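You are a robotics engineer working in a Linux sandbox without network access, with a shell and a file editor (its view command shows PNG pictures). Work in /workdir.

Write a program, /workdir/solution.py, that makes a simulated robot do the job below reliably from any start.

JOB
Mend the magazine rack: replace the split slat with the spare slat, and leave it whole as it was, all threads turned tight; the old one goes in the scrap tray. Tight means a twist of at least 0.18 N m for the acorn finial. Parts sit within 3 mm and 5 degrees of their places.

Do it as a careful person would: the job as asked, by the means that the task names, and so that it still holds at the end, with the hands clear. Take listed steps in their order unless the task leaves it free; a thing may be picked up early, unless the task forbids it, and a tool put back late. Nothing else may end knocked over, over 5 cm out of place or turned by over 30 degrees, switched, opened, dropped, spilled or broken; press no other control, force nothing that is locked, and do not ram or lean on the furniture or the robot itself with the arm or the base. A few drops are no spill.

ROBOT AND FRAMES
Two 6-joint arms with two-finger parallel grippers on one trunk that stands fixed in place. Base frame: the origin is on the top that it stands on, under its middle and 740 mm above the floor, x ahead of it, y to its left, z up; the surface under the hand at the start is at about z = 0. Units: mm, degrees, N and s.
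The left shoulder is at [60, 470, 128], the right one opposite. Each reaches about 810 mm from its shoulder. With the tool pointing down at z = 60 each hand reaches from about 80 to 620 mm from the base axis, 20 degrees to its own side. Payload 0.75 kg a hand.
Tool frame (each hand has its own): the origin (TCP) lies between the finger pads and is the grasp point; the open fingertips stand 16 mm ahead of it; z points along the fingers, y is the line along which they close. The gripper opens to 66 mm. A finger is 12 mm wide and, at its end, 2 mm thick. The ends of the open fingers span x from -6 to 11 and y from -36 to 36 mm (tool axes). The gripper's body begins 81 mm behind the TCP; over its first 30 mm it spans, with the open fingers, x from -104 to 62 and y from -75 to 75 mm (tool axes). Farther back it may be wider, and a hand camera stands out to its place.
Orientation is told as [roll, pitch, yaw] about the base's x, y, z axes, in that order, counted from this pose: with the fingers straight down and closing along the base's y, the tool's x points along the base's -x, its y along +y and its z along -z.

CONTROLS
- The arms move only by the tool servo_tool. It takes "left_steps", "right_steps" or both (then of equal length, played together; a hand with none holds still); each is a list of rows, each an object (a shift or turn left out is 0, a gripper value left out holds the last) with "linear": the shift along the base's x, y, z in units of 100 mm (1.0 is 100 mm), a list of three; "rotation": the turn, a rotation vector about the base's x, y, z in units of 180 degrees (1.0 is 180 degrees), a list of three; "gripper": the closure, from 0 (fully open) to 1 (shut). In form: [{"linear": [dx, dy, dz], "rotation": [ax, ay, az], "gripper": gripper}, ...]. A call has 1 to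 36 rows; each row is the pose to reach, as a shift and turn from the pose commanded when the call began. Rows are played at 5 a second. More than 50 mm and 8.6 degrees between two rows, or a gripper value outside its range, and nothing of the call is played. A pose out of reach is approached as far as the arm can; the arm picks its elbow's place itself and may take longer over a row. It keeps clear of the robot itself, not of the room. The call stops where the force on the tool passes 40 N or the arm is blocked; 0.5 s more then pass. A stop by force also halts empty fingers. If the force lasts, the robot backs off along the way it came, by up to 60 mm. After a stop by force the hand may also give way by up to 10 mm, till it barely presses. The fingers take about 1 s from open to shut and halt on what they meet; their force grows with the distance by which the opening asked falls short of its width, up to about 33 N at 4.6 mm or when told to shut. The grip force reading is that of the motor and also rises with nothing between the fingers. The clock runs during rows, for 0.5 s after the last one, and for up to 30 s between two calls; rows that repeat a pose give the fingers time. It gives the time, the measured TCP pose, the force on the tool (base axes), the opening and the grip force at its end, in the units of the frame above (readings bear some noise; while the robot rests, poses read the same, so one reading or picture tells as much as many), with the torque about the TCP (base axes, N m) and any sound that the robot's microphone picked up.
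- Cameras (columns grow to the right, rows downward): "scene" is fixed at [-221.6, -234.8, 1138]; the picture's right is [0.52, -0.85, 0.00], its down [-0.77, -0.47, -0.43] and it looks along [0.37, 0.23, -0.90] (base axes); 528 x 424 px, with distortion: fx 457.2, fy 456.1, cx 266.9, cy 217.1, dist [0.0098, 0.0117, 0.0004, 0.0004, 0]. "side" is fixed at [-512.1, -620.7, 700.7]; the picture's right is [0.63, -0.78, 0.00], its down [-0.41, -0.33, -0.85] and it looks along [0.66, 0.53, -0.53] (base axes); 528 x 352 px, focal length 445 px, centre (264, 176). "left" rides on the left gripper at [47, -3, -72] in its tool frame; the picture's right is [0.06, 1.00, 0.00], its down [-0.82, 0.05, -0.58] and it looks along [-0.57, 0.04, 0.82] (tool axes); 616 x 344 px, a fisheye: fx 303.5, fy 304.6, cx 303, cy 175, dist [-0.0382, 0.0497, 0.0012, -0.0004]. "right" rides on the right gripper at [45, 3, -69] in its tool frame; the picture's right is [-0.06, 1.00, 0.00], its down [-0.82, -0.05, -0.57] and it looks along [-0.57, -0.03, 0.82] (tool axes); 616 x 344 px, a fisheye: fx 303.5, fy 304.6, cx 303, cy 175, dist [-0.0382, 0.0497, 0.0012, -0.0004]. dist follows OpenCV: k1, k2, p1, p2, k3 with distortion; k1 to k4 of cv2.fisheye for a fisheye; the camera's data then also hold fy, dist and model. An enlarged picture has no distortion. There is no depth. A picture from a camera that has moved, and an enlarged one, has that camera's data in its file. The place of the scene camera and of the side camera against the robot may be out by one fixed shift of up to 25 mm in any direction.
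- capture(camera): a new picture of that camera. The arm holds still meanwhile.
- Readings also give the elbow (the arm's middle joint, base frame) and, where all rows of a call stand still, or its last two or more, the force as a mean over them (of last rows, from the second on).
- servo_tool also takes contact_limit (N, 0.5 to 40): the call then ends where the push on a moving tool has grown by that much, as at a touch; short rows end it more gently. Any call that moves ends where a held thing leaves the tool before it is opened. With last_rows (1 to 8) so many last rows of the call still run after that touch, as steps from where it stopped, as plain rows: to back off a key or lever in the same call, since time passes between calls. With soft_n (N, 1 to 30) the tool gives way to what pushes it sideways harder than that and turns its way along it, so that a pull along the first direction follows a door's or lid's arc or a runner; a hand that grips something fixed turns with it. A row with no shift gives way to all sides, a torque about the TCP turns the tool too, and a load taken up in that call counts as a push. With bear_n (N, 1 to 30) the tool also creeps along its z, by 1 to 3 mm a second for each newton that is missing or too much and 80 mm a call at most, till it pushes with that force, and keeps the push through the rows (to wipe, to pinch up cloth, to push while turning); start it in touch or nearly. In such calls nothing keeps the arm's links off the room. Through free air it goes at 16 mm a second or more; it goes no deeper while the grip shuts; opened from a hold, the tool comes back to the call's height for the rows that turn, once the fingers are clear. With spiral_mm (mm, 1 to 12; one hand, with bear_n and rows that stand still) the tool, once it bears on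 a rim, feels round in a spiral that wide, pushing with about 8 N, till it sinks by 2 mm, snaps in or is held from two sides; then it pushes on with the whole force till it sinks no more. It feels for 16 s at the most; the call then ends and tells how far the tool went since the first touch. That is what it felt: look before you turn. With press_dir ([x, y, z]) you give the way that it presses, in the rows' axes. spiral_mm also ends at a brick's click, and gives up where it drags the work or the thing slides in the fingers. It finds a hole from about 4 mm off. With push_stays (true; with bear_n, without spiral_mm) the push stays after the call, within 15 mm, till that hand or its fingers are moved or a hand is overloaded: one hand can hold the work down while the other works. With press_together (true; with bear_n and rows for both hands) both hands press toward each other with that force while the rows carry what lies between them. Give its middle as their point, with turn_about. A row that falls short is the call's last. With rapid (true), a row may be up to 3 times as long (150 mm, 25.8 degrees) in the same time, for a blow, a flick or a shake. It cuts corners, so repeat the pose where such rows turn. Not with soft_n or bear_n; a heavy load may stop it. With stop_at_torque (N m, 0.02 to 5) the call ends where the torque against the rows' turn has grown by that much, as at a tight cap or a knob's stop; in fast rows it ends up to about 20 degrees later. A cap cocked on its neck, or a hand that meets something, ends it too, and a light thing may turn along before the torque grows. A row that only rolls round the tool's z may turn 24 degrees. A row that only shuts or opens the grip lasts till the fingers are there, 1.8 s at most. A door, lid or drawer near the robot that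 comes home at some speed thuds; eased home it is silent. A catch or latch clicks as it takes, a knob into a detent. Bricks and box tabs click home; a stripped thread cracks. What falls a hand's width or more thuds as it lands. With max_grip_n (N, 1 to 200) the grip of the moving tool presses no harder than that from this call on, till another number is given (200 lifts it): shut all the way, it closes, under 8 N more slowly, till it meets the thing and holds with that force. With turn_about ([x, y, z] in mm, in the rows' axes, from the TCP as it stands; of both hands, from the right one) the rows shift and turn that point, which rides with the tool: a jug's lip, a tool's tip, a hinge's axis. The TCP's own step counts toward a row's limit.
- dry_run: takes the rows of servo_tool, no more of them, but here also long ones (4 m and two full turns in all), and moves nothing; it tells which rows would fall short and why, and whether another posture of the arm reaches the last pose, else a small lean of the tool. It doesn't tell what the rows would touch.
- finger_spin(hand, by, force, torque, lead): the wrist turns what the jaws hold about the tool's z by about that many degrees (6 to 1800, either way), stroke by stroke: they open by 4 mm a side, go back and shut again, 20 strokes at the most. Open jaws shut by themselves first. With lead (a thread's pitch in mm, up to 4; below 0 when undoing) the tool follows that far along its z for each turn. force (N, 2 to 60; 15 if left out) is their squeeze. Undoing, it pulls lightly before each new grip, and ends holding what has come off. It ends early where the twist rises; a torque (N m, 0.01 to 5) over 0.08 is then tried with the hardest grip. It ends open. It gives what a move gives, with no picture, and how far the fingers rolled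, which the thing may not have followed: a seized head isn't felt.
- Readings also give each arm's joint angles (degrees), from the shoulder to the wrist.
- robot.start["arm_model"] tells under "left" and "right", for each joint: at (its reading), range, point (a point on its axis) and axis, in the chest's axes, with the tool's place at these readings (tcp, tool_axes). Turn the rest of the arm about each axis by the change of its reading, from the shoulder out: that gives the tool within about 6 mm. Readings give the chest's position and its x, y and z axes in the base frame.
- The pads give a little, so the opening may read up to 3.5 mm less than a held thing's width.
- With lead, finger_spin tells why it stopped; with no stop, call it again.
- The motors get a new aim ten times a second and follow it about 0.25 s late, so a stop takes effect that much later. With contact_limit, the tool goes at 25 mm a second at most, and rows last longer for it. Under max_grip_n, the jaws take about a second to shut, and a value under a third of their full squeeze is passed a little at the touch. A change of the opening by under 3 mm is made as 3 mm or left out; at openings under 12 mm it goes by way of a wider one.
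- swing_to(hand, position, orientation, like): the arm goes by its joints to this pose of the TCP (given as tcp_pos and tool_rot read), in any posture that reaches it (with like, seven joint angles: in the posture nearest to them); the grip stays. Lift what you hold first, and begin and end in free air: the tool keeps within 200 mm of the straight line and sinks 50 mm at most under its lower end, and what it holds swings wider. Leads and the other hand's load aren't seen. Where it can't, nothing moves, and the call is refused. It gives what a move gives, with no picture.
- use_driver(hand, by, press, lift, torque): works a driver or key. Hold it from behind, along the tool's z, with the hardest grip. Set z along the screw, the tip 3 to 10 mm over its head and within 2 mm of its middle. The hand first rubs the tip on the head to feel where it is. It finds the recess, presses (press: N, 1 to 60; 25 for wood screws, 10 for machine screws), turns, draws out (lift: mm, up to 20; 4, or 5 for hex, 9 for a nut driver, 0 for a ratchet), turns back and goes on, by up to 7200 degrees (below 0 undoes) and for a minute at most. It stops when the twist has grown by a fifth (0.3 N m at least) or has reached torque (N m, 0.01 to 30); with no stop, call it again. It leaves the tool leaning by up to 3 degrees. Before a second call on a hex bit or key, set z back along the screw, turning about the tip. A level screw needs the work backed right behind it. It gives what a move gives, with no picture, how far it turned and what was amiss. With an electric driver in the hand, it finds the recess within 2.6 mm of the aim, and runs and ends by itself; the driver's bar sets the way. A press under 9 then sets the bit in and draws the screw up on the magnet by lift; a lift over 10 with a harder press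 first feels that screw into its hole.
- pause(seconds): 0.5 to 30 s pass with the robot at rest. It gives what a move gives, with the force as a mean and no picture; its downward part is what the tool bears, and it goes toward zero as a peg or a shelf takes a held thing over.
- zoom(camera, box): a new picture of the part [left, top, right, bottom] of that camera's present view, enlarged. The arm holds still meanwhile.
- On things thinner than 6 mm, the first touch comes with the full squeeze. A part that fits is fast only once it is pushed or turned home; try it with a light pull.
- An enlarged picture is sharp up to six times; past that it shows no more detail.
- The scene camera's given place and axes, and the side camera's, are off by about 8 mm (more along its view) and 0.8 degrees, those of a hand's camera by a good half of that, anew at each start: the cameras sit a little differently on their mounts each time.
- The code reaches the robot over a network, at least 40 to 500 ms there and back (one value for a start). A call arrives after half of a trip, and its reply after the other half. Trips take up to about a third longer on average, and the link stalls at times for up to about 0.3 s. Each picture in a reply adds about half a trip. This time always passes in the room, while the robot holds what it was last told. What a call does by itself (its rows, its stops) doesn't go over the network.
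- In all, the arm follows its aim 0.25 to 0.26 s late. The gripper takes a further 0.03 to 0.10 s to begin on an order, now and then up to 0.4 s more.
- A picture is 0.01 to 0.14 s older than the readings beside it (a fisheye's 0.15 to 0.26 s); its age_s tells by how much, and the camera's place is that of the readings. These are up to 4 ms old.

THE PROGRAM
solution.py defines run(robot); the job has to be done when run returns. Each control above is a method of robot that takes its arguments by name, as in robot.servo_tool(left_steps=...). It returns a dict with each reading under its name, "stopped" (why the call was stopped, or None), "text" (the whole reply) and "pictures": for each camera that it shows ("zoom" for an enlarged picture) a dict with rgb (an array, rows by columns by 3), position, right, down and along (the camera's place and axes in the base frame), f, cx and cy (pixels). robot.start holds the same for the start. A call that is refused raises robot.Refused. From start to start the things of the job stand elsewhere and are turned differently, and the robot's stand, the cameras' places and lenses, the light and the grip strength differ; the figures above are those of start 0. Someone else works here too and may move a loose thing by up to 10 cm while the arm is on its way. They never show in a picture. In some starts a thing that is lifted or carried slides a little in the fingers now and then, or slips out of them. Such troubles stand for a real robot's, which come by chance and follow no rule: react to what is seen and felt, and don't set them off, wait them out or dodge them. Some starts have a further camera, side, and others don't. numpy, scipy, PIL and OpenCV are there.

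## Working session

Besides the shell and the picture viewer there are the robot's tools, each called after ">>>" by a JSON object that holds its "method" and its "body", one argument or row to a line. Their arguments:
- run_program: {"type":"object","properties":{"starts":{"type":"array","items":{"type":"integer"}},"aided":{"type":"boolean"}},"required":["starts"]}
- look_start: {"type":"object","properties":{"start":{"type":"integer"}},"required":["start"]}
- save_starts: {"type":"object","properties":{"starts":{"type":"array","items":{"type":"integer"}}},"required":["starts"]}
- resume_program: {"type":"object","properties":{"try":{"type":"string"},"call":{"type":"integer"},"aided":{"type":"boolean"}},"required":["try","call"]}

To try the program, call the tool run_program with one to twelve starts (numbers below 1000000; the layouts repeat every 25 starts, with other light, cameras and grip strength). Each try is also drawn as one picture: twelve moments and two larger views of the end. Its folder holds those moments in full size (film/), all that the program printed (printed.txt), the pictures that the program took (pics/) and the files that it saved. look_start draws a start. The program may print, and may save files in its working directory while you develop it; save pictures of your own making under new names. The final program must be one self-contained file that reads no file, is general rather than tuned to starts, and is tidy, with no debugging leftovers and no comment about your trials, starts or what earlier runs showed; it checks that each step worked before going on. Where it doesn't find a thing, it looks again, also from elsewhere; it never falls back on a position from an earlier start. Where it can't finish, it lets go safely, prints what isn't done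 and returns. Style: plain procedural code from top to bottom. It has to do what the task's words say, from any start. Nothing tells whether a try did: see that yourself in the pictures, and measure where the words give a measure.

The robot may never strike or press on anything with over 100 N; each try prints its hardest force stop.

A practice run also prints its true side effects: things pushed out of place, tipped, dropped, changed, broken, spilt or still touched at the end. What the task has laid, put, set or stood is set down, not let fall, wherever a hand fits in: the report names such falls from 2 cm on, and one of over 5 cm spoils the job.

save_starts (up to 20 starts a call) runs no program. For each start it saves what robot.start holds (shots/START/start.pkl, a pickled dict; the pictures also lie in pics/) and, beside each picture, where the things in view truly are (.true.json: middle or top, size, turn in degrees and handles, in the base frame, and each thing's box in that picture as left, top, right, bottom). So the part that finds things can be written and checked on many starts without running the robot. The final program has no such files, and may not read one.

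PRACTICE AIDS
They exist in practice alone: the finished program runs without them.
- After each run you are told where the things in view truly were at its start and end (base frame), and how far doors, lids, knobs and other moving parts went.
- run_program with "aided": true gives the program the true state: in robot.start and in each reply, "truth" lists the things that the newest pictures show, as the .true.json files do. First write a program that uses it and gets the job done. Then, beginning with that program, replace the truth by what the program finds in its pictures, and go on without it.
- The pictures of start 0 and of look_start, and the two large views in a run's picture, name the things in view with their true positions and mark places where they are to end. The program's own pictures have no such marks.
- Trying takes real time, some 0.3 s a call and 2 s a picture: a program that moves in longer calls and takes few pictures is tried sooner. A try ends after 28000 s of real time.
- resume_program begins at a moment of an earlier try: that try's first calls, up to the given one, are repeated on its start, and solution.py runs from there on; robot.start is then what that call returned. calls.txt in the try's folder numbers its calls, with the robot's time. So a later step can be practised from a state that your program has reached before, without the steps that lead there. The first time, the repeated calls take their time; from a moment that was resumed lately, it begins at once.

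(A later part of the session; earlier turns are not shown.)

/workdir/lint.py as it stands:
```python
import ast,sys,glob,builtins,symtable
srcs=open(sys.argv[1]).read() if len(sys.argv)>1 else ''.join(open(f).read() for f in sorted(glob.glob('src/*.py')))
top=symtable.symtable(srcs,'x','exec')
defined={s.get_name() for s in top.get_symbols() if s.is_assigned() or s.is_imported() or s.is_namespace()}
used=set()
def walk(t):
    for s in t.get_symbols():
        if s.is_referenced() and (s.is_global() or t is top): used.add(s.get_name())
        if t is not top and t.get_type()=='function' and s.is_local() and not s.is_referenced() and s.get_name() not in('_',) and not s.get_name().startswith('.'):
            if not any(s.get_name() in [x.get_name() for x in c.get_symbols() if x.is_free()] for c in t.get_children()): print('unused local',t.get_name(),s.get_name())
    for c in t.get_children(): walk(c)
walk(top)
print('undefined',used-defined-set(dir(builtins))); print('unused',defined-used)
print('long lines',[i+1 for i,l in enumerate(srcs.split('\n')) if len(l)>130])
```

```bash
cd /workdir && cat src/h_skills.py
```

```text
# ---------------------------------------------------------------- looking with the hands

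# Places (as for the left hand), yaws and leans from which a hand's camera overlooks the bench.
LOOKOUTS = [((330, 330, 320), -150, 0), ((360, 170, 330), -195, 0), ((190, 400, 320), -20, 15), ((230, 190, 330), 50, 10),
            ((330, 200, 330), -45, 10)]
JOSTLE = np.array([1.5, 1.5, 0, 0, 0, 0.5])


def other_hand(hand):
    return HANDS[hand == "left"]


def look(world, camera, *names, points=None):
    """Takes a picture and fits the named things to it. Tells for each of them whether it is there."""
    picture = snap(world, camera, points)
    return [sight(world, picture, name, least=LEAST_SHARE[kind(name)]) > 0 for name in names]


def rest(world, hand):
    tool = tool_pose((250, SIDE[hand] * 400, 340), -40 * SIDE[hand])
    if np.linalg.norm(located(world, hand)[:3, 3] - tool[:3, 3]) > 30:
        travel(world, hand, tool, within=15)


def lookouts(world, name):
    """The cameras to search with, and the hands' poses for it; first those near the last place of name."""
    fixed = [(camera, None) for camera in world["lens"] if camera not in HANDS]
    views = [(hand, tool_pose((x, SIDE[hand] * y, z), SIDE[hand] * yaw, lean))
             for (x, y, z), yaw, lean in LOOKOUTS for hand in HANDS]
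    if name in world["frames"]:
        last = at_height(located(world, name), 340)[:3, 3]
        near = [(hand, tool_pose(last - 70 * turn(Z * yaw) @ X, yaw)) for hand in HANDS for yaw in range(0, 360, 90)]
        near = sorted((view for view in near if leeway(world, *view) > 5), key=lambda view: -leeway(world, *view))
        views = near[:3] + sorted(views, key=lambda view: -SIDE[view[0]] * last[1])
    return fixed + views if name in ("rack", "leaflet") else views + fixed


def search(world, name):
    """Searches the bench for name, from one place after another. Tells whether it was found."""
    for camera, tool in lookouts(world, name):
        if tool is not None:
            rest(world, other_hand(camera))
            if not held_by(world, camera):
                set_grip(world, camera, FULL_OPENING)
            travel(world, camera, within_reach(world, camera, tool), within=15)
        picture = snap(world, camera)
        for landmark in ("rack", "leaflet"):
            if landmark != name and landmark in world["shapes"]:
                sight(world, picture, landmark, least=0.45)
        if spot(world, picture, name):
            return True
    return False


def find(world, name):
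    if not search(world, name):
        raise RuntimeError(f"the {name} was not found")


def see_loose(world, hand, name):
    """Looks at a thing on the bench, which someone may have moved. Tells whether it is in the picture."""
    picture = snap(world, hand)
    return still_there(world, picture, name) or spot(world, picture, name)


def jostled(world, amount=1.0):
    loosen(world, "rack", amount * JOSTLE)


def note_fitted(world, name, fitted):
    """A fitted part counts as a piece of the rack."""
    if fitted:
        lose_track(world, name)
    world["fitted"] = world["fitted"] | {name} if fitted else world["fitted"] - {name}
    world["shapes"]["rack"] = rack_solids(world["fitted"])


def rack_seen(world, hand):
    """Looks at the rack, which may have been nudged. Tells whether it is there."""
    return sight_anew(world, snap(world, hand), "rack", JOSTLE, 0.3)


def see_rack(world, hand):
    if not rack_seen(world, hand):
        raise RuntimeError("the rack is not where it was")


def see_held(world, hand, name):
    """Looks how the part lies in the fingers now. Tells whether it is still deep in them, and not tipped."""
    doubts = (0, 1.5, 1.5, 2, 0, 0)
    loosen(world, name, doubts)
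    seen = sight_anew(world, snap(world, hand), name, doubts, LEAST_SHARE[kind(name)])
    tool = inverse(world["frames"][name])
    tipped = abs(np.degrees(np.arccos(-tool[2, 2]) - np.arccos(-grip_on(name, hand)[2, 2])))
    log('HELD', seen, tool[:3, 3], tipped)
    return (seen or kind(name) == "finial") and tool[2, 3] < GRIP_HEIGHT[kind(name)] + 8 and tipped < 8


def calibrate(world, hand):
    """Learns the errors of an arm and its camera from views of its own fingers, against the pale bench, and of the rack."""
    side, seen = SIDE[hand], 0
    regain_command(world, hand)
    for x, y, yaw in ((300, 340, -10), (300, 340, -35), (340, 230, 0), (280, 400, -20)):
        travel(world, hand, tool_pose((x, side * y, 330), side * yaw), within=15)
        seen += sight_fingers(world, snap(world, hand), hand) > 0
        if seen == 2:
            break
    if not seen:
        raise RuntimeError(f"the {hand} camera does not make out the fingers")
    seen = 0
    for (x, y, z), yaw, lean in (((170, 300, 340), 110, 15), ((210, 200, 330), 130, 5), ((110, 170, 320), 90, 15),
                                 ((130, 260, 330), 80, 0)):
        view = located(world, "rack") @ tool_pose((x, side * y, z), -side * yaw, lean)
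        travel(world, hand, within_reach(world, hand, view), within=10)
        seen += sight(world, snap(world, hand), "rack") > 0
    if seen < 2:
        raise RuntimeError(f"the {hand} camera does not make out the rack")


def blemishes(world, picture):
    """For each slat, how red the reddest spot on its inner face is and how dark its darkest streak."""
    ys, zs = np.arange(-100, 101, 1.5), np.arange(-6, 6.1, 1.0)
    rack = relation(world, "picture", "rack")[0]
    smooth = cv2.GaussianBlur(shades(picture), (0, 0), 1.5)
    covers = placed(world["shapes"]["rack"], rack) + [
        part for hand in HANDS for part in placed(shape_of(world, hand)[:6], relation(world, "picture", hand)[0])]
    result = np.zeros((6, 2))
    for level in range(6):
        points = carry(rack @ slat_seat(level), [(6, y, z) for y in ys for z in zs])
        pixels = project(picture, points)
        shown = inside(picture, pixels) & (cast(covers, unit(points))[0] > np.linalg.norm(points, axis=1) - 1)
        if shown.sum() > 200:
            values = sample(smooth, pixels[shown])
            values -= np.median(values, 0)
            result[level] = np.sort(values[:, 1])[-12], -np.sort(values[:, 0])[40]
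    return result


def split_level(world):
    """Which slat is the split one, counted from the lowest."""
    face = [(6, y, z) for y in (-110, 110) for z in (SLAT_FLOOR, POST_TOP)]
    for hand, y, yaw in (("right", -80, 160), ("left", 80, -160), ("right", -20, 175)):
        rest(world, other_hand(hand))
        travel(world, hand, within_reach(world, hand, located(world, "rack") @ tool_pose((140, y, 300), yaw)), within=8)
        see_rack(world, hand)
        marks = blemishes(world, snap(world, hand, carry(located(world, "rack"), face)))
        log('MARKS', marks.T)
        scores = marks @ (1, 0.2)
        if np.diff(np.sort(scores))[-1] > 0.15:
            return int(scores.argmax())
    raise RuntimeError("no slat looks split")


# ---------------------------------------------------------------- taking and letting go

def close_on(world, hand, name):
    """Shuts the fingers. If they hold the part, it lies squarely between them and moves with them."""
    set_grip(world, hand, 0)
    if not holds(world, hand, name):
        return False
    if kind(name) == "finial":
        yaw = heading(inverse(located(world, name)) @ located(world, hand) @ inverse(grip_on(name, hand)))
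        world["frames"][name] = world["frames"][name] @ spin(Z * yaw)
    hang(world, name, hand)
    frame = world["frames"][name]
    frame = spin(np.degrees(np.cross(frame[:3, 0], Y * np.sign(frame[1, 0])))) @ frame
    frame[1, 3] = 0
    force_onto(world, name, frame, np.array([0, 1, 1, 1, 0, 0]), (0.2, 0.5, 0.5, 0.3, 0.4, 0.2))
    return True


def open_for(world, hand, name):
    set_grip(world, hand, WIDTH[kind(name)] + GRIP_SPARE)


def relax(world, hand):
    """Takes the strain out of the arm, so that it does not spring when the fingers open."""
    move(world, hand, located(world, hand), free=False)


def let_go(world, hand, name):
    """Opens the fingers and draws them up, clear of the part."""
    open_for(world, hand, name)
    reach(world, hand, raised(located(world, hand), 55), step=15, within=6)


def tool_for(world, name, frame):
    """The pose of the holding hand that brings its part to frame."""
    return frame @ inverse(world["frames"][name])


def lower(world, hand, name, frame):
    """Lowers the part until it rests at frame, and lets go."""
    reach(world, hand, tool_for(world, name, raised(frame, 14)), step=12, within=3)
    move(world, hand, tool_for(world, name, raised(frame, -3.5)), step=3, free=False)
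    relax(world, hand)
    place = located(world, name)
    define(world, name, upright(*place[:2, 3], frame[2, 3], heading(place)), (2, 3, 0.3, 0.1, 0.1, kind(name) != "finial"))
    let_go(world, hand, name)


def come_down_on(world, hand, name, grip):
    """Lowers the open fingers around a part on the bench, as long as it stays where it was."""
    planned = located(world, name)
    travel(world, hand, raised(planned @ grip, 90), within=5)
    for height in (35, 0, None):
        if not see_loose(world, hand, name):
            return False
        if kind(name) == "finial":
            world["frames"][name][:3, :3] = planned[:3, :3]
        moved = offset(planned, located(world, name))
        if np.linalg.norm(moved[:3]) > (4 if height is None else 15) or abs(moved[5]) > 8:
            return False
        planned = located(world, name)
        if height is not None:
            reach(world, hand, raised(planned @ grip, height), step=12, within=2)
        loosen(world, name, ON_BENCH * (1, 2, 0, 0, 0, 0.5 * (kind(name) in BARS)))
    return True


def take_from_bench(world, name, hands):
    """Grips a part that stands on the bench and lifts it. Gives the one of the hands that holds it."""
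    for _ in range(5):
        if name not in world["shapes"]:
            find(world, name)
        hand, frame, along = choose_grip(world, name, hands)
        if np.linalg.norm((located(world, other_hand(hand)) - located(world, name))[:2, 3]) < 330:
            rest(world, other_hand(hand))
        stand(world, name, frame, 6, 3)
        open_for(world, hand, name)
        if come_down_on(world, hand, name, grip_on(name, hand, along)) and close_on(world, hand, name):
            place = located(world, name)
            reach(world, hand, raised(located(world, hand), 40), step=8, within=6)
            if see_held(world, hand, name):
                return hand
            lower(world, hand, name, upright(*place[:2, 3], STANDS_AT[kind(name)], heading(place)))
        else:
            let_go(world, hand, name)
    raise RuntimeError(f"the {name} could not be picked up")


def set_down(world, hand, name, frame):
    travel(world, hand, tool_for(world, name, raised(frame, 70)), within=5)
    see_held(world, hand, name)
    lower(world, hand, name, frame)


def park(world, hand, name, keep_free=()):
    set_down(world, hand, name, parking_place(world, hand, name, keep_free))
    if not see_loose(world, hand, name):
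        find(world, name)


# ---------------------------------------------------------------- sliding the rack

MOST_LEAD = np.array([26, 26, 0, 0, 0, 6])


def drag(world, hand, goal, within):
    """Draws the held rack to the goal in short steps. The arm gives, so its aim is led by what it trails."""
    first, grip = located(world, "rack"), relation(world, "rack", hand)[0]
    count, lead, held = strides(first, goal, 20, 3), np.zeros(6), grip
    for k in range(1, count + 12):
        aim = between(first, goal, min(k / count, 1)) @ shift(DEPTH)
        if move(world, hand, nudged(aim, lead) @ shift(-DEPTH) @ grip, step=8, swing=2, free=False):
            raise RuntimeError("the rack does not slide")
        rail = located(world, hand) @ inverse(held) @ shift(DEPTH, 0, RAIL_TOP)
        stand(world, "rack", upright(*rail[:3, 3], heading(rail)) @ shift(-DEPTH), 3, 1.5)
        if k >= count:
            see_rack(world, hand)
            held = relation(world, "rack", hand)[0]
        miss = offset(located(world, "rack") @ shift(DEPTH), aim) * ON_BENCH
        log('drag', k, count, 'miss', miss[[0, 1, 5]], 'lead', lead[[0, 1, 5]])
        size = np.linalg.norm(miss * (1, 1, 0, 0, 0, 3))
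        if k >= count and size < within:
            return
        lead = np.clip(lead + miss * (0.6 + 1.5 / max(size, 1.5)), -MOST_LEAD, MOST_LEAD)


def slide_rack(world, hand, stops, within):
    """Holds the rack by its fixed rail and slides it over the bench through the stops."""
    grip = rack_grip(hand)
    rest(world, other_hand(hand))
    set_grip(world, hand, FULL_OPENING)
    travel(world, hand, raised(located(world, "rack") @ grip, 45), within=3)
    see_rack(world, hand)
    reach(world, hand, located(world, "rack") @ grip, step=12, within=2)
    see_rack(world, hand)
    set_grip(world, hand, 0)
    if not holds(world, hand, "rail"):
        raise RuntimeError("the rack could not be gripped")
    jostled(world)
    see_rack(world, hand)
    drag(world, hand, stops[0], 12)
    drag(world, hand, stops[1], within)
    relax(world, hand)
    let_go(world, hand, "rail")
    jostled(world)
    see_rack(world, hand)
    log('SLID', offset(stops[1], located(world, "rack")))


# ---------------------------------------------------------------- the rail and the slats

def mounted(world, name, seat, doubts):
    define(world, name, seat, doubts, "rack")
    world["shapes"][name] = SHAPES[kind(name)]
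    note_fitted(world, name, False)


def take_bar(world, hand, name):
    """Draws the rail or the uppermost slat straight up and out of the rack. Tells whether it was there."""
    grip = raised(world["frames"][name], 2.5) @ grip_on(name, hand)
    rest(world, other_hand(hand))
    open_for(world, hand, name)
    travel(world, hand, located(world, "rack") @ raised(grip, 40), within=3)
    see_rack(world, hand)
    reach(world, hand, located(world, "rack") @ grip, step=12, within=1.5)
    see_rack(world, hand)
    if not close_on(world, hand, name):
        return False
    stopped = move(world, hand, raised(located(world, hand), STUD_TOP + 35 - grip[2, 3]), step=6, free=False)
    if stopped:
        raise RuntimeError(f"the {name} does not come out: {stopped}")
    jostled(world)
    see_rack(world, hand)
    return True


def stand_by(world, hand, rise=0.0):
    """Brings this hand to where it watches the other one's work on the rack."""
    view = raised(located(world, "rack") @ viewpoint(hand), rise)
    miss = offset(view, located(world, hand))
    if np.abs(miss).max() > 70 or np.abs(miss[3:]).max() > 10:
        set_grip(world, hand, FULL_OPENING)
        travel(world, hand, view, within=8)
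    elif np.linalg.norm(miss[:3]) > 15:
        reach(world, hand, view, within=8)
    see_rack(world, hand)


def watch(world, hand, name, rim, doubts, rise=0.0):
    """Sees, from the other hand and then from the holding one, how the part stands to the rack."""
    viewer, bar = other_hand(hand), kind(name) in BARS
    y = SIDE[viewer] * 120 if bar else world["seats"][name][1, 3]
    heights = (rim - 20, relation(world, "rack", name)[0][2, 3] + (25 if bar else 45))
    near = carry(located(world, "rack"), [(x, y + dy, z) for x in (-20, 20) for dy in (-30, 30) for z in heights])
    jostled(world, 0.7)
    loosen(world, name, doubts)
    for more in (0, 25, 50):
        stand_by(world, viewer, rise + more)
        picture = snap(world, viewer, near)
        if sight(world, picture, "rack", least=0.25) and sight_anew(world, picture, name, doubts, 0.23 if bar else 0.15):
            break
    else:
        raise RuntimeError(f"the {name} cannot be made out over the rack")
    look(world, hand, "rack", name)
    if bar:
        look(world, hand, "rack", name, points=near)


def misfit(world, name, seat):
    """How far the ends of the held part lie from where they are in its seat, in the rack's axes."""
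    ends = np.array([-Y, Y]) * SLAT_END * (kind(name) in BARS)
    return carry(relation(world, "rack", name)[0], ends) - carry(seat, ends)


def rock_down(world, hand, name, drop):
    """Lowers the part while the wrist sways a little, so that it slips in wherever it meets a rim."""
    tool, rack = located(world, hand), located(world, "rack")
    wrist = carry(tool, -Z * HAND_LENGTH)
    count = 6 * int(np.ceil(drop / 4.2))
    stops = []
    for k in range(1, count + 1):
        sway = 0.6 * np.sin(k * np.pi / 3) * rack[:3, 0]
        if kind(name) == "finial":
            sway = 0.6 * sway + 0.35 * np.sin(k * np.pi / 6) * rack[:3, 1]
        stops.append(raised(spin(sway, wrist) @ tool, -drop * k / count))
    move(world, hand, *stops, free=False)


def enter(world, hand, name, seat, rim, depth):
    """Brings the part over its seat and feeds it in, past the height rim where it would catch."""
    rise = rim + STANDS_AT[kind(name)] - seat[2, 3]

    def aim(height):
        return tool_for(world, name, located(world, "rack") @ raised(seat, rise + height))

    stand_by(world, other_hand(hand), STUD_TOP + 12 - rim)
    travel(world, hand, overhead(world, hand, aim(0)), within=8)
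    if not see_held(world, hand, name):
        raise RuntimeError(f"the {name} has slid in the fingers")
    reach(world, hand, aim(STUD_TOP + 18 - rim), step=15, within=3)
    watch(world, hand, name, rim, (0.1, 5, 2.5, 3, 0.5, 0.2), STUD_TOP + 12 - rim)
    for _ in range(6):
        for _ in range(4):
            height = relation(world, "rack", name)[0][2, 3] - seat[2, 3] - rise
            reach(world, hand, aim(max(height, 6)), aim(6), step=8, within=0.7, tries=4)
            watch(world, hand, name, rim, (0.05, 0.7, 0.7, 0.7, 0.2, 0.1))
            miss = misfit(world, name, seat)
            log('HOVER', miss.ravel() - [0, 0, rise] * 2)
            if np.abs(miss[:, :2]).max() < 1.1 and np.ptp(miss[:, 2]) < 3:
                break
        rock_down(world, hand, name, miss[:, 2].mean() - rise + depth)
        watch(world, hand, name, rim, (0.2, 1, 3, 2.5, 0.5, 0.3))
        miss = misfit(world, name, seat)
        log('DOWN', miss.ravel() - [0, 0, rise] * 2)
        if miss[:, 2].max() < rise - 2.8:
            return
        reach(world, hand, raised(located(world, hand), 20), step=5, within=4)
        watch(world, hand, name, rim, (0.2, 1.5, 2.5, 2.5, 0.5, 0.3))
    raise RuntimeError(f"the {name} does not go into its place")


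def fit_bar(world, hand, name):
    """Feeds a slat into its grooves, or the rail onto its studs, and lowers it home."""
    seat = world["seats"][name]
    enter(world, hand, name, seat, POST_TOP if kind(name) == "slat" else STUD_TOP, 12)
    for _ in range(3):
        move(world, hand, tool_for(world, name, located(world, "rack") @ raised(seat, -2.5)), step=4, free=False)
        loosen(world, name, (0.2, 1, 2, 1.5, 0.5, 0.3))
        jostled(world)
        for camera in (other_hand(hand), hand):
            look(world, camera, "rack", name)
        miss = misfit(world, name, seat)
        log('HOME', miss.ravel())
        if miss[:, 2].mean() < 2 and np.abs(miss).max() < 5:
            break
    else:
        raise RuntimeError(f"the {name} does not go home")
    relax(world, hand)
    note_fitted(world, name, True)
    let_go(world, hand, name)
    jostled(world)
    see_rack(world, hand)


# ---------------------------------------------------------------- the finials

STROKE, TIGHT_TWIST = 150.0, 0.35
STROKE_RISE = PITCH * STROKE / 180


def finial_gap(world, hand, name, expected):
    """Centres the open fingers on the finial that stands on its stud. Gives how high it stands over the rail."""
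    roll(world, hand, -wrist_angle(world, hand))
    mounted(world, name, raised(world["seats"][name], np.clip(expected, 0, LOOSE_GAP)), (0.3, 0.3, 1.6, 1, 1, 0))
    jostled(world)
    see_rack(world, hand)
    for points in (None, carry(located(world, name), [(-35, 0, -25), (35, 0, 55)])):
        look(world, other_hand(hand), "rack", name, points=points)
    gap = world["frames"][name][2, 3] - RAIL_TOP
    place = carry(located(world, "rack") @ world["seats"][name], Z * (gap + GRIP_HEIGHT["finial"]))
    reach(world, hand, tool_pose(place, tool_yaw(located(world, hand))), step=10, within=1.5)
    log('GAP', expected, gap)
    return gap


def regrip(world, hand, name, angle):
    roll(world, hand, angle - wrist_angle(world, hand))
    set_grip(world, hand, 0)
    return holds(world, hand, name)


def unscrew(world, hand, name):
    """Turns the finial off its stud, stroke by stroke, and lifts it. Tells whether it was there."""
    stand_by(world, other_hand(hand))
    open_for(world, hand, name)
    travel(world, hand, located(world, name) @ tool_pose(Z * 70, -90 * SIDE[hand]), within=3)
    see_rack(world, hand)
    reach(world, hand, located(world, name) @ tool_pose(Z * GRIP_HEIGHT["finial"], -90 * SIDE[hand]), step=10, within=1.5)
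    gap = world["frames"][name][2, 3] - RAIL_TOP
    for _ in range(7):
        for _ in range(3):
            if not regrip(world, hand, name, -STROKE):
                return False
            roll(world, hand, 2 * STROKE)
            open_for(world, hand, name)
        before, gap = gap, finial_gap(world, hand, name, gap + 3 * STROKE_RISE)
        if before > LOOSE_GAP - 2 and gap < before + 2 * STROKE_RISE and close_on(world, hand, name):
            reach(world, hand, raised(located(world, hand), 30), step=4, within=5)
            jostled(world)
            see_rack(world, hand)
            see_held(world, hand, name)
            return True
    raise RuntimeError(f"the {name} does not come undone")


def tighten(world, hand):
    """Turns on in small steps while the twist grows. Tells whether the finial has come tight."""
    twists = []
    while len(twists) < 14 and max(twists, default=0) < TIGHT_TWIST:
        roll(world, hand, -3, step=1)
        twists.append(-np.dot(world["reading"][hand + "_wrist_torque"], located(world, hand)[:3, 2]))
    log('TWISTS', np.array(twists))
    return twists[-1] >= TIGHT_TWIST or np.median(twists[-7:]) > 0.25


def screw_on(world, hand, name):
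    """Sets the finial on its stud and turns it down, stroke by stroke, until it is tight."""
    enter(world, hand, name, world["seats"][name] @ spin(-Z * 90), STUD_TOP, 7)
    relax(world, hand)
    gap = LOOSE_GAP
    mounted(world, name, raised(world["seats"][name], gap), np.ones(6))
    for stroke in range(16):
        begun = wrist_angle(world, hand)
        stopped = roll(world, hand, -STROKE - begun, step=12, stop_at_torque=0.12)
        gap -= PITCH * (begun - wrist_angle(world, hand)) / 360
        log('STROKE', stroke, wrist_angle(world, hand), world["reading"][hand + "_wrist_torque"], stopped)
        open_for(world, hand, name)
        if stopped or stroke % 3 == 0:
            gap = finial_gap(world, hand, name, gap)
        if stopped and gap < 1.5:
            tight = regrip(world, hand, name, 30) and tighten(world, hand)
            open_for(world, hand, name)
            if tight:
                note_fitted(world, name, True)
                let_go(world, hand, name)
                return
        if not regrip(world, hand, name, STROKE):
            lose_track(world, name)
            raise RuntimeError(f"the {name} is not on its stud")
    raise RuntimeError(f"the {name} does not come tight")
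```

```bash
cd /workdir && cat build.py devrun.py dev_solution.py ed.py && python3 build.py && python3 lint.py solution.py && wc solution.py && cp solution.py final_v2.py && cp -r src src_v7
```

```text
"""Builds the self-contained program: python3 build.py [out]"""
import glob,re,sys
text=open('/workdir/src/_head.txt').read()+''.join(open(f).read() for f in sorted(glob.glob('/workdir/src/*.py')))
lines=[l for l in text.split('\n') if not re.match(r'\s*(log|TRACE|MOVED)\(',l)]
text=re.sub(r'\n{4,}','\n\n\n','\n'.join(lines)).rstrip()+'\n'
text=re.sub(r'\n+(# -{20})',r'\n\n\n\1',text)
open(sys.argv[1] if len(sys.argv)>1 else '/workdir/solution.py','w').write(text)
"""Development harness: loads src/*.py and supplies tracing."""
import glob,pickle,cv2,numpy as np,time
from dev import draw
np.set_printoptions(precision=2,suppress=True,linewidth=220)
G={}
LOG=[None];N=[0]
def log(*a):
    if LOG[0] is None: LOG[0]=open('log.txt','w')
    print(*a,file=LOG[0],flush=True)
def TRACE(world,picture,name,found,step,surprise,good):
    N[0]+=1
    cam=world['parent']['picture']
    log('  see %03d'%N[0],cam,'f%d'%picture['f'],name,'share %.2f n %d'%(found['share'],found['count']),'step',step,'sur %.1f'%surprise,'sd',np.sqrt(np.abs(np.diag(found['cover']))),'' if good else 'REJECTED')
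    cv2.imwrite('fit%03d.jpg'%N[0],draw(picture,[found]))
def MOVED(world,hand,goal,stopped,change,angles,lag):
    T=G['located'](world,hand);r=world['reading']
    log('mv %.0f'%r['clock'],hand[0],goal[:3,3].round(1),'err',(T[:3,3]-goal[:3,3]).round(1),G['turn_of'](T[:3,:3]@goal[:3,:3].T).round(1),'dq',(world['angles'][hand]-angles).round(1),'F',r[hand+'_contact_force'],'o',r[hand+'_opening'],stopped or '','' if world['sure'][hand] else '?')
G.update(TRACE=TRACE,MOVED=MOVED,log=log)
for f in sorted(glob.glob('/workdir/src/*.py')): exec(compile(open(f).read(),f,'exec'),G)
_fit=G['fit']
def fit(picture,solids,guess,freedom,others=(),spacing=6.0):
    r=_fit(picture,solids,guess,freedom,others,spacing)
    if os.path.exists('/workdir/DUMP'):
        with open('fits.pkl','ab') as o: pickle.dump((N[0]+1,CALLS[0],{k:v for k,v in picture.items() if k not in('rgb','colours')},solids,guess,freedom,others,spacing,r['pose'],r['share']),o)
    return r
G['fit']=fit
def save(world,name):
    pickle.dump({k:v for k,v in world.items() if k!='robot'},open(name+'.pkl','wb'))
    log('SAVED',name,'clock',world['reading']['clock'])
def restore(robot,path):
    w=pickle.load(open(path,'rb'));w['robot']=robot
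    return w
G.update(save=save,restore=restore)
def truth(reply,name):
    t=reply['truth'];t=t['things'] if isinstance(t,dict) else t
    return [x for x in t if x['name']==name]
G['truth']=truth

import traceback,types,json,os
CALLS=[0]
def proxy(robot,hook=None):
    P=types.SimpleNamespace(start=robot.start,Refused=robot.Refused)
    def wrap(n):
        f=getattr(robot,n)
        def g(**k):
            CALLS[0]+=1
            r=f(**k)
            LAST[0]=r
            if r.get('truth'):
                t=r['truth'];t=t['things'] if isinstance(t,dict) else t
                with open('truth.jsonl','a') as o: o.write(json.dumps([CALLS[0],N[0],[(x['name'],x['centre'],x['yaw'],x.get('tilt')) for x in t if 'centre' in x]])+'\n')
            if r.get('stopped'): log('STOPPED call',CALLS[0],r['stopped'])
            if r.get('sound') or 'heard' in r.get('text','') or 'microphone' in r.get('text',''): log('SOUND',r.get('sound'),[l for l in r['text'].split('\n') if 'heard' in l or 'sound' in l or 'microphone' in l])
            return r
        return g
    for n in ('servo_tool','capture','zoom','swing_to','dry_run','finger_spin','pause'): setattr(P,n,wrap(n))
    return P
LAST=[None]
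G['traceback']=traceback
def drive(robot,resume=None,until=99,after=None,hook=None):
    """resume: path of a stepNN.pkl; hook(world,k) is called before step k"""
    P=proxy(robot); k=[0]; first=0
    if resume:
        w=restore(P,resume); first=w['_step']; CALLS[0]=w['_call']; G['new_world']=lambda r: w
    f=G['persist']
    def g(world,words,*a):
        k[0]+=1
        if k[0]<=first: return True
        if k[0]>until: raise StopIteration
        if hook: hook(world,k[0])
        log('=== STEP',k[0],words,'call',CALLS[0],'clock',world['reading']['clock'])
        r=f(world,words,*a)
        world['_step']=k[0];world['_call']=CALLS[0]
        save(world,'step%02d'%k[0]); log('   at call',CALLS[0])
        return r
    G['persist']=g
    try: G['run'](P)
    except StopIteration: print('until',k[0]-1,'call',CALLS[0])
    except Exception as e:
        log(traceback.format_exc()); print('CRASH step',k[0],'call',CALLS[0],repr(e)[:300])
import sys; sys.path.insert(0,'/workdir')
import devrun
def run(robot): devrun.drive(robot)
def sub(f,a,b,c=1):
    f='/workdir/src/'+f if '/' not in f else f
    s=open(f).read(); assert a in s,(f,a); open(f,'w').write(s.replace(a,b,c))
def cut(f,a,b,new):
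    f='/workdir/src/'+f if '/' not in f else f
    s=open(f).read(); i=s.index(a); j=s.index(b,i) if b else len(s); open(f,'w').write(s[:i]+new+s[j:])
unused local block ys
unused local block zs
unused local lathed angles
unused local fit stage
unused local fit own
unused local finger_solids opening
unused local edge_points spacing
unused local in_the_way name
unused local in_the_way back
unused local play first
unused local against_bench world
unused local against_bench points
unused local likely_places world
unused local likely_places picture
unused local likely_places image
unused local likely_places score
unused local obstacles without
unused local choose_grip yaws
unused local parking_place grid
unused local working_leeway world
unused local working_leeway racks
unused local home_places world
unused local look picture
unused local blemishes zs
unused local watch y
unused local watch heights
unused local put_rack_back gap
unused local look_in_seat points
undefined set()
unused {'run', 'side'}
long lines []
 1877 11097 88371 solution.py
```

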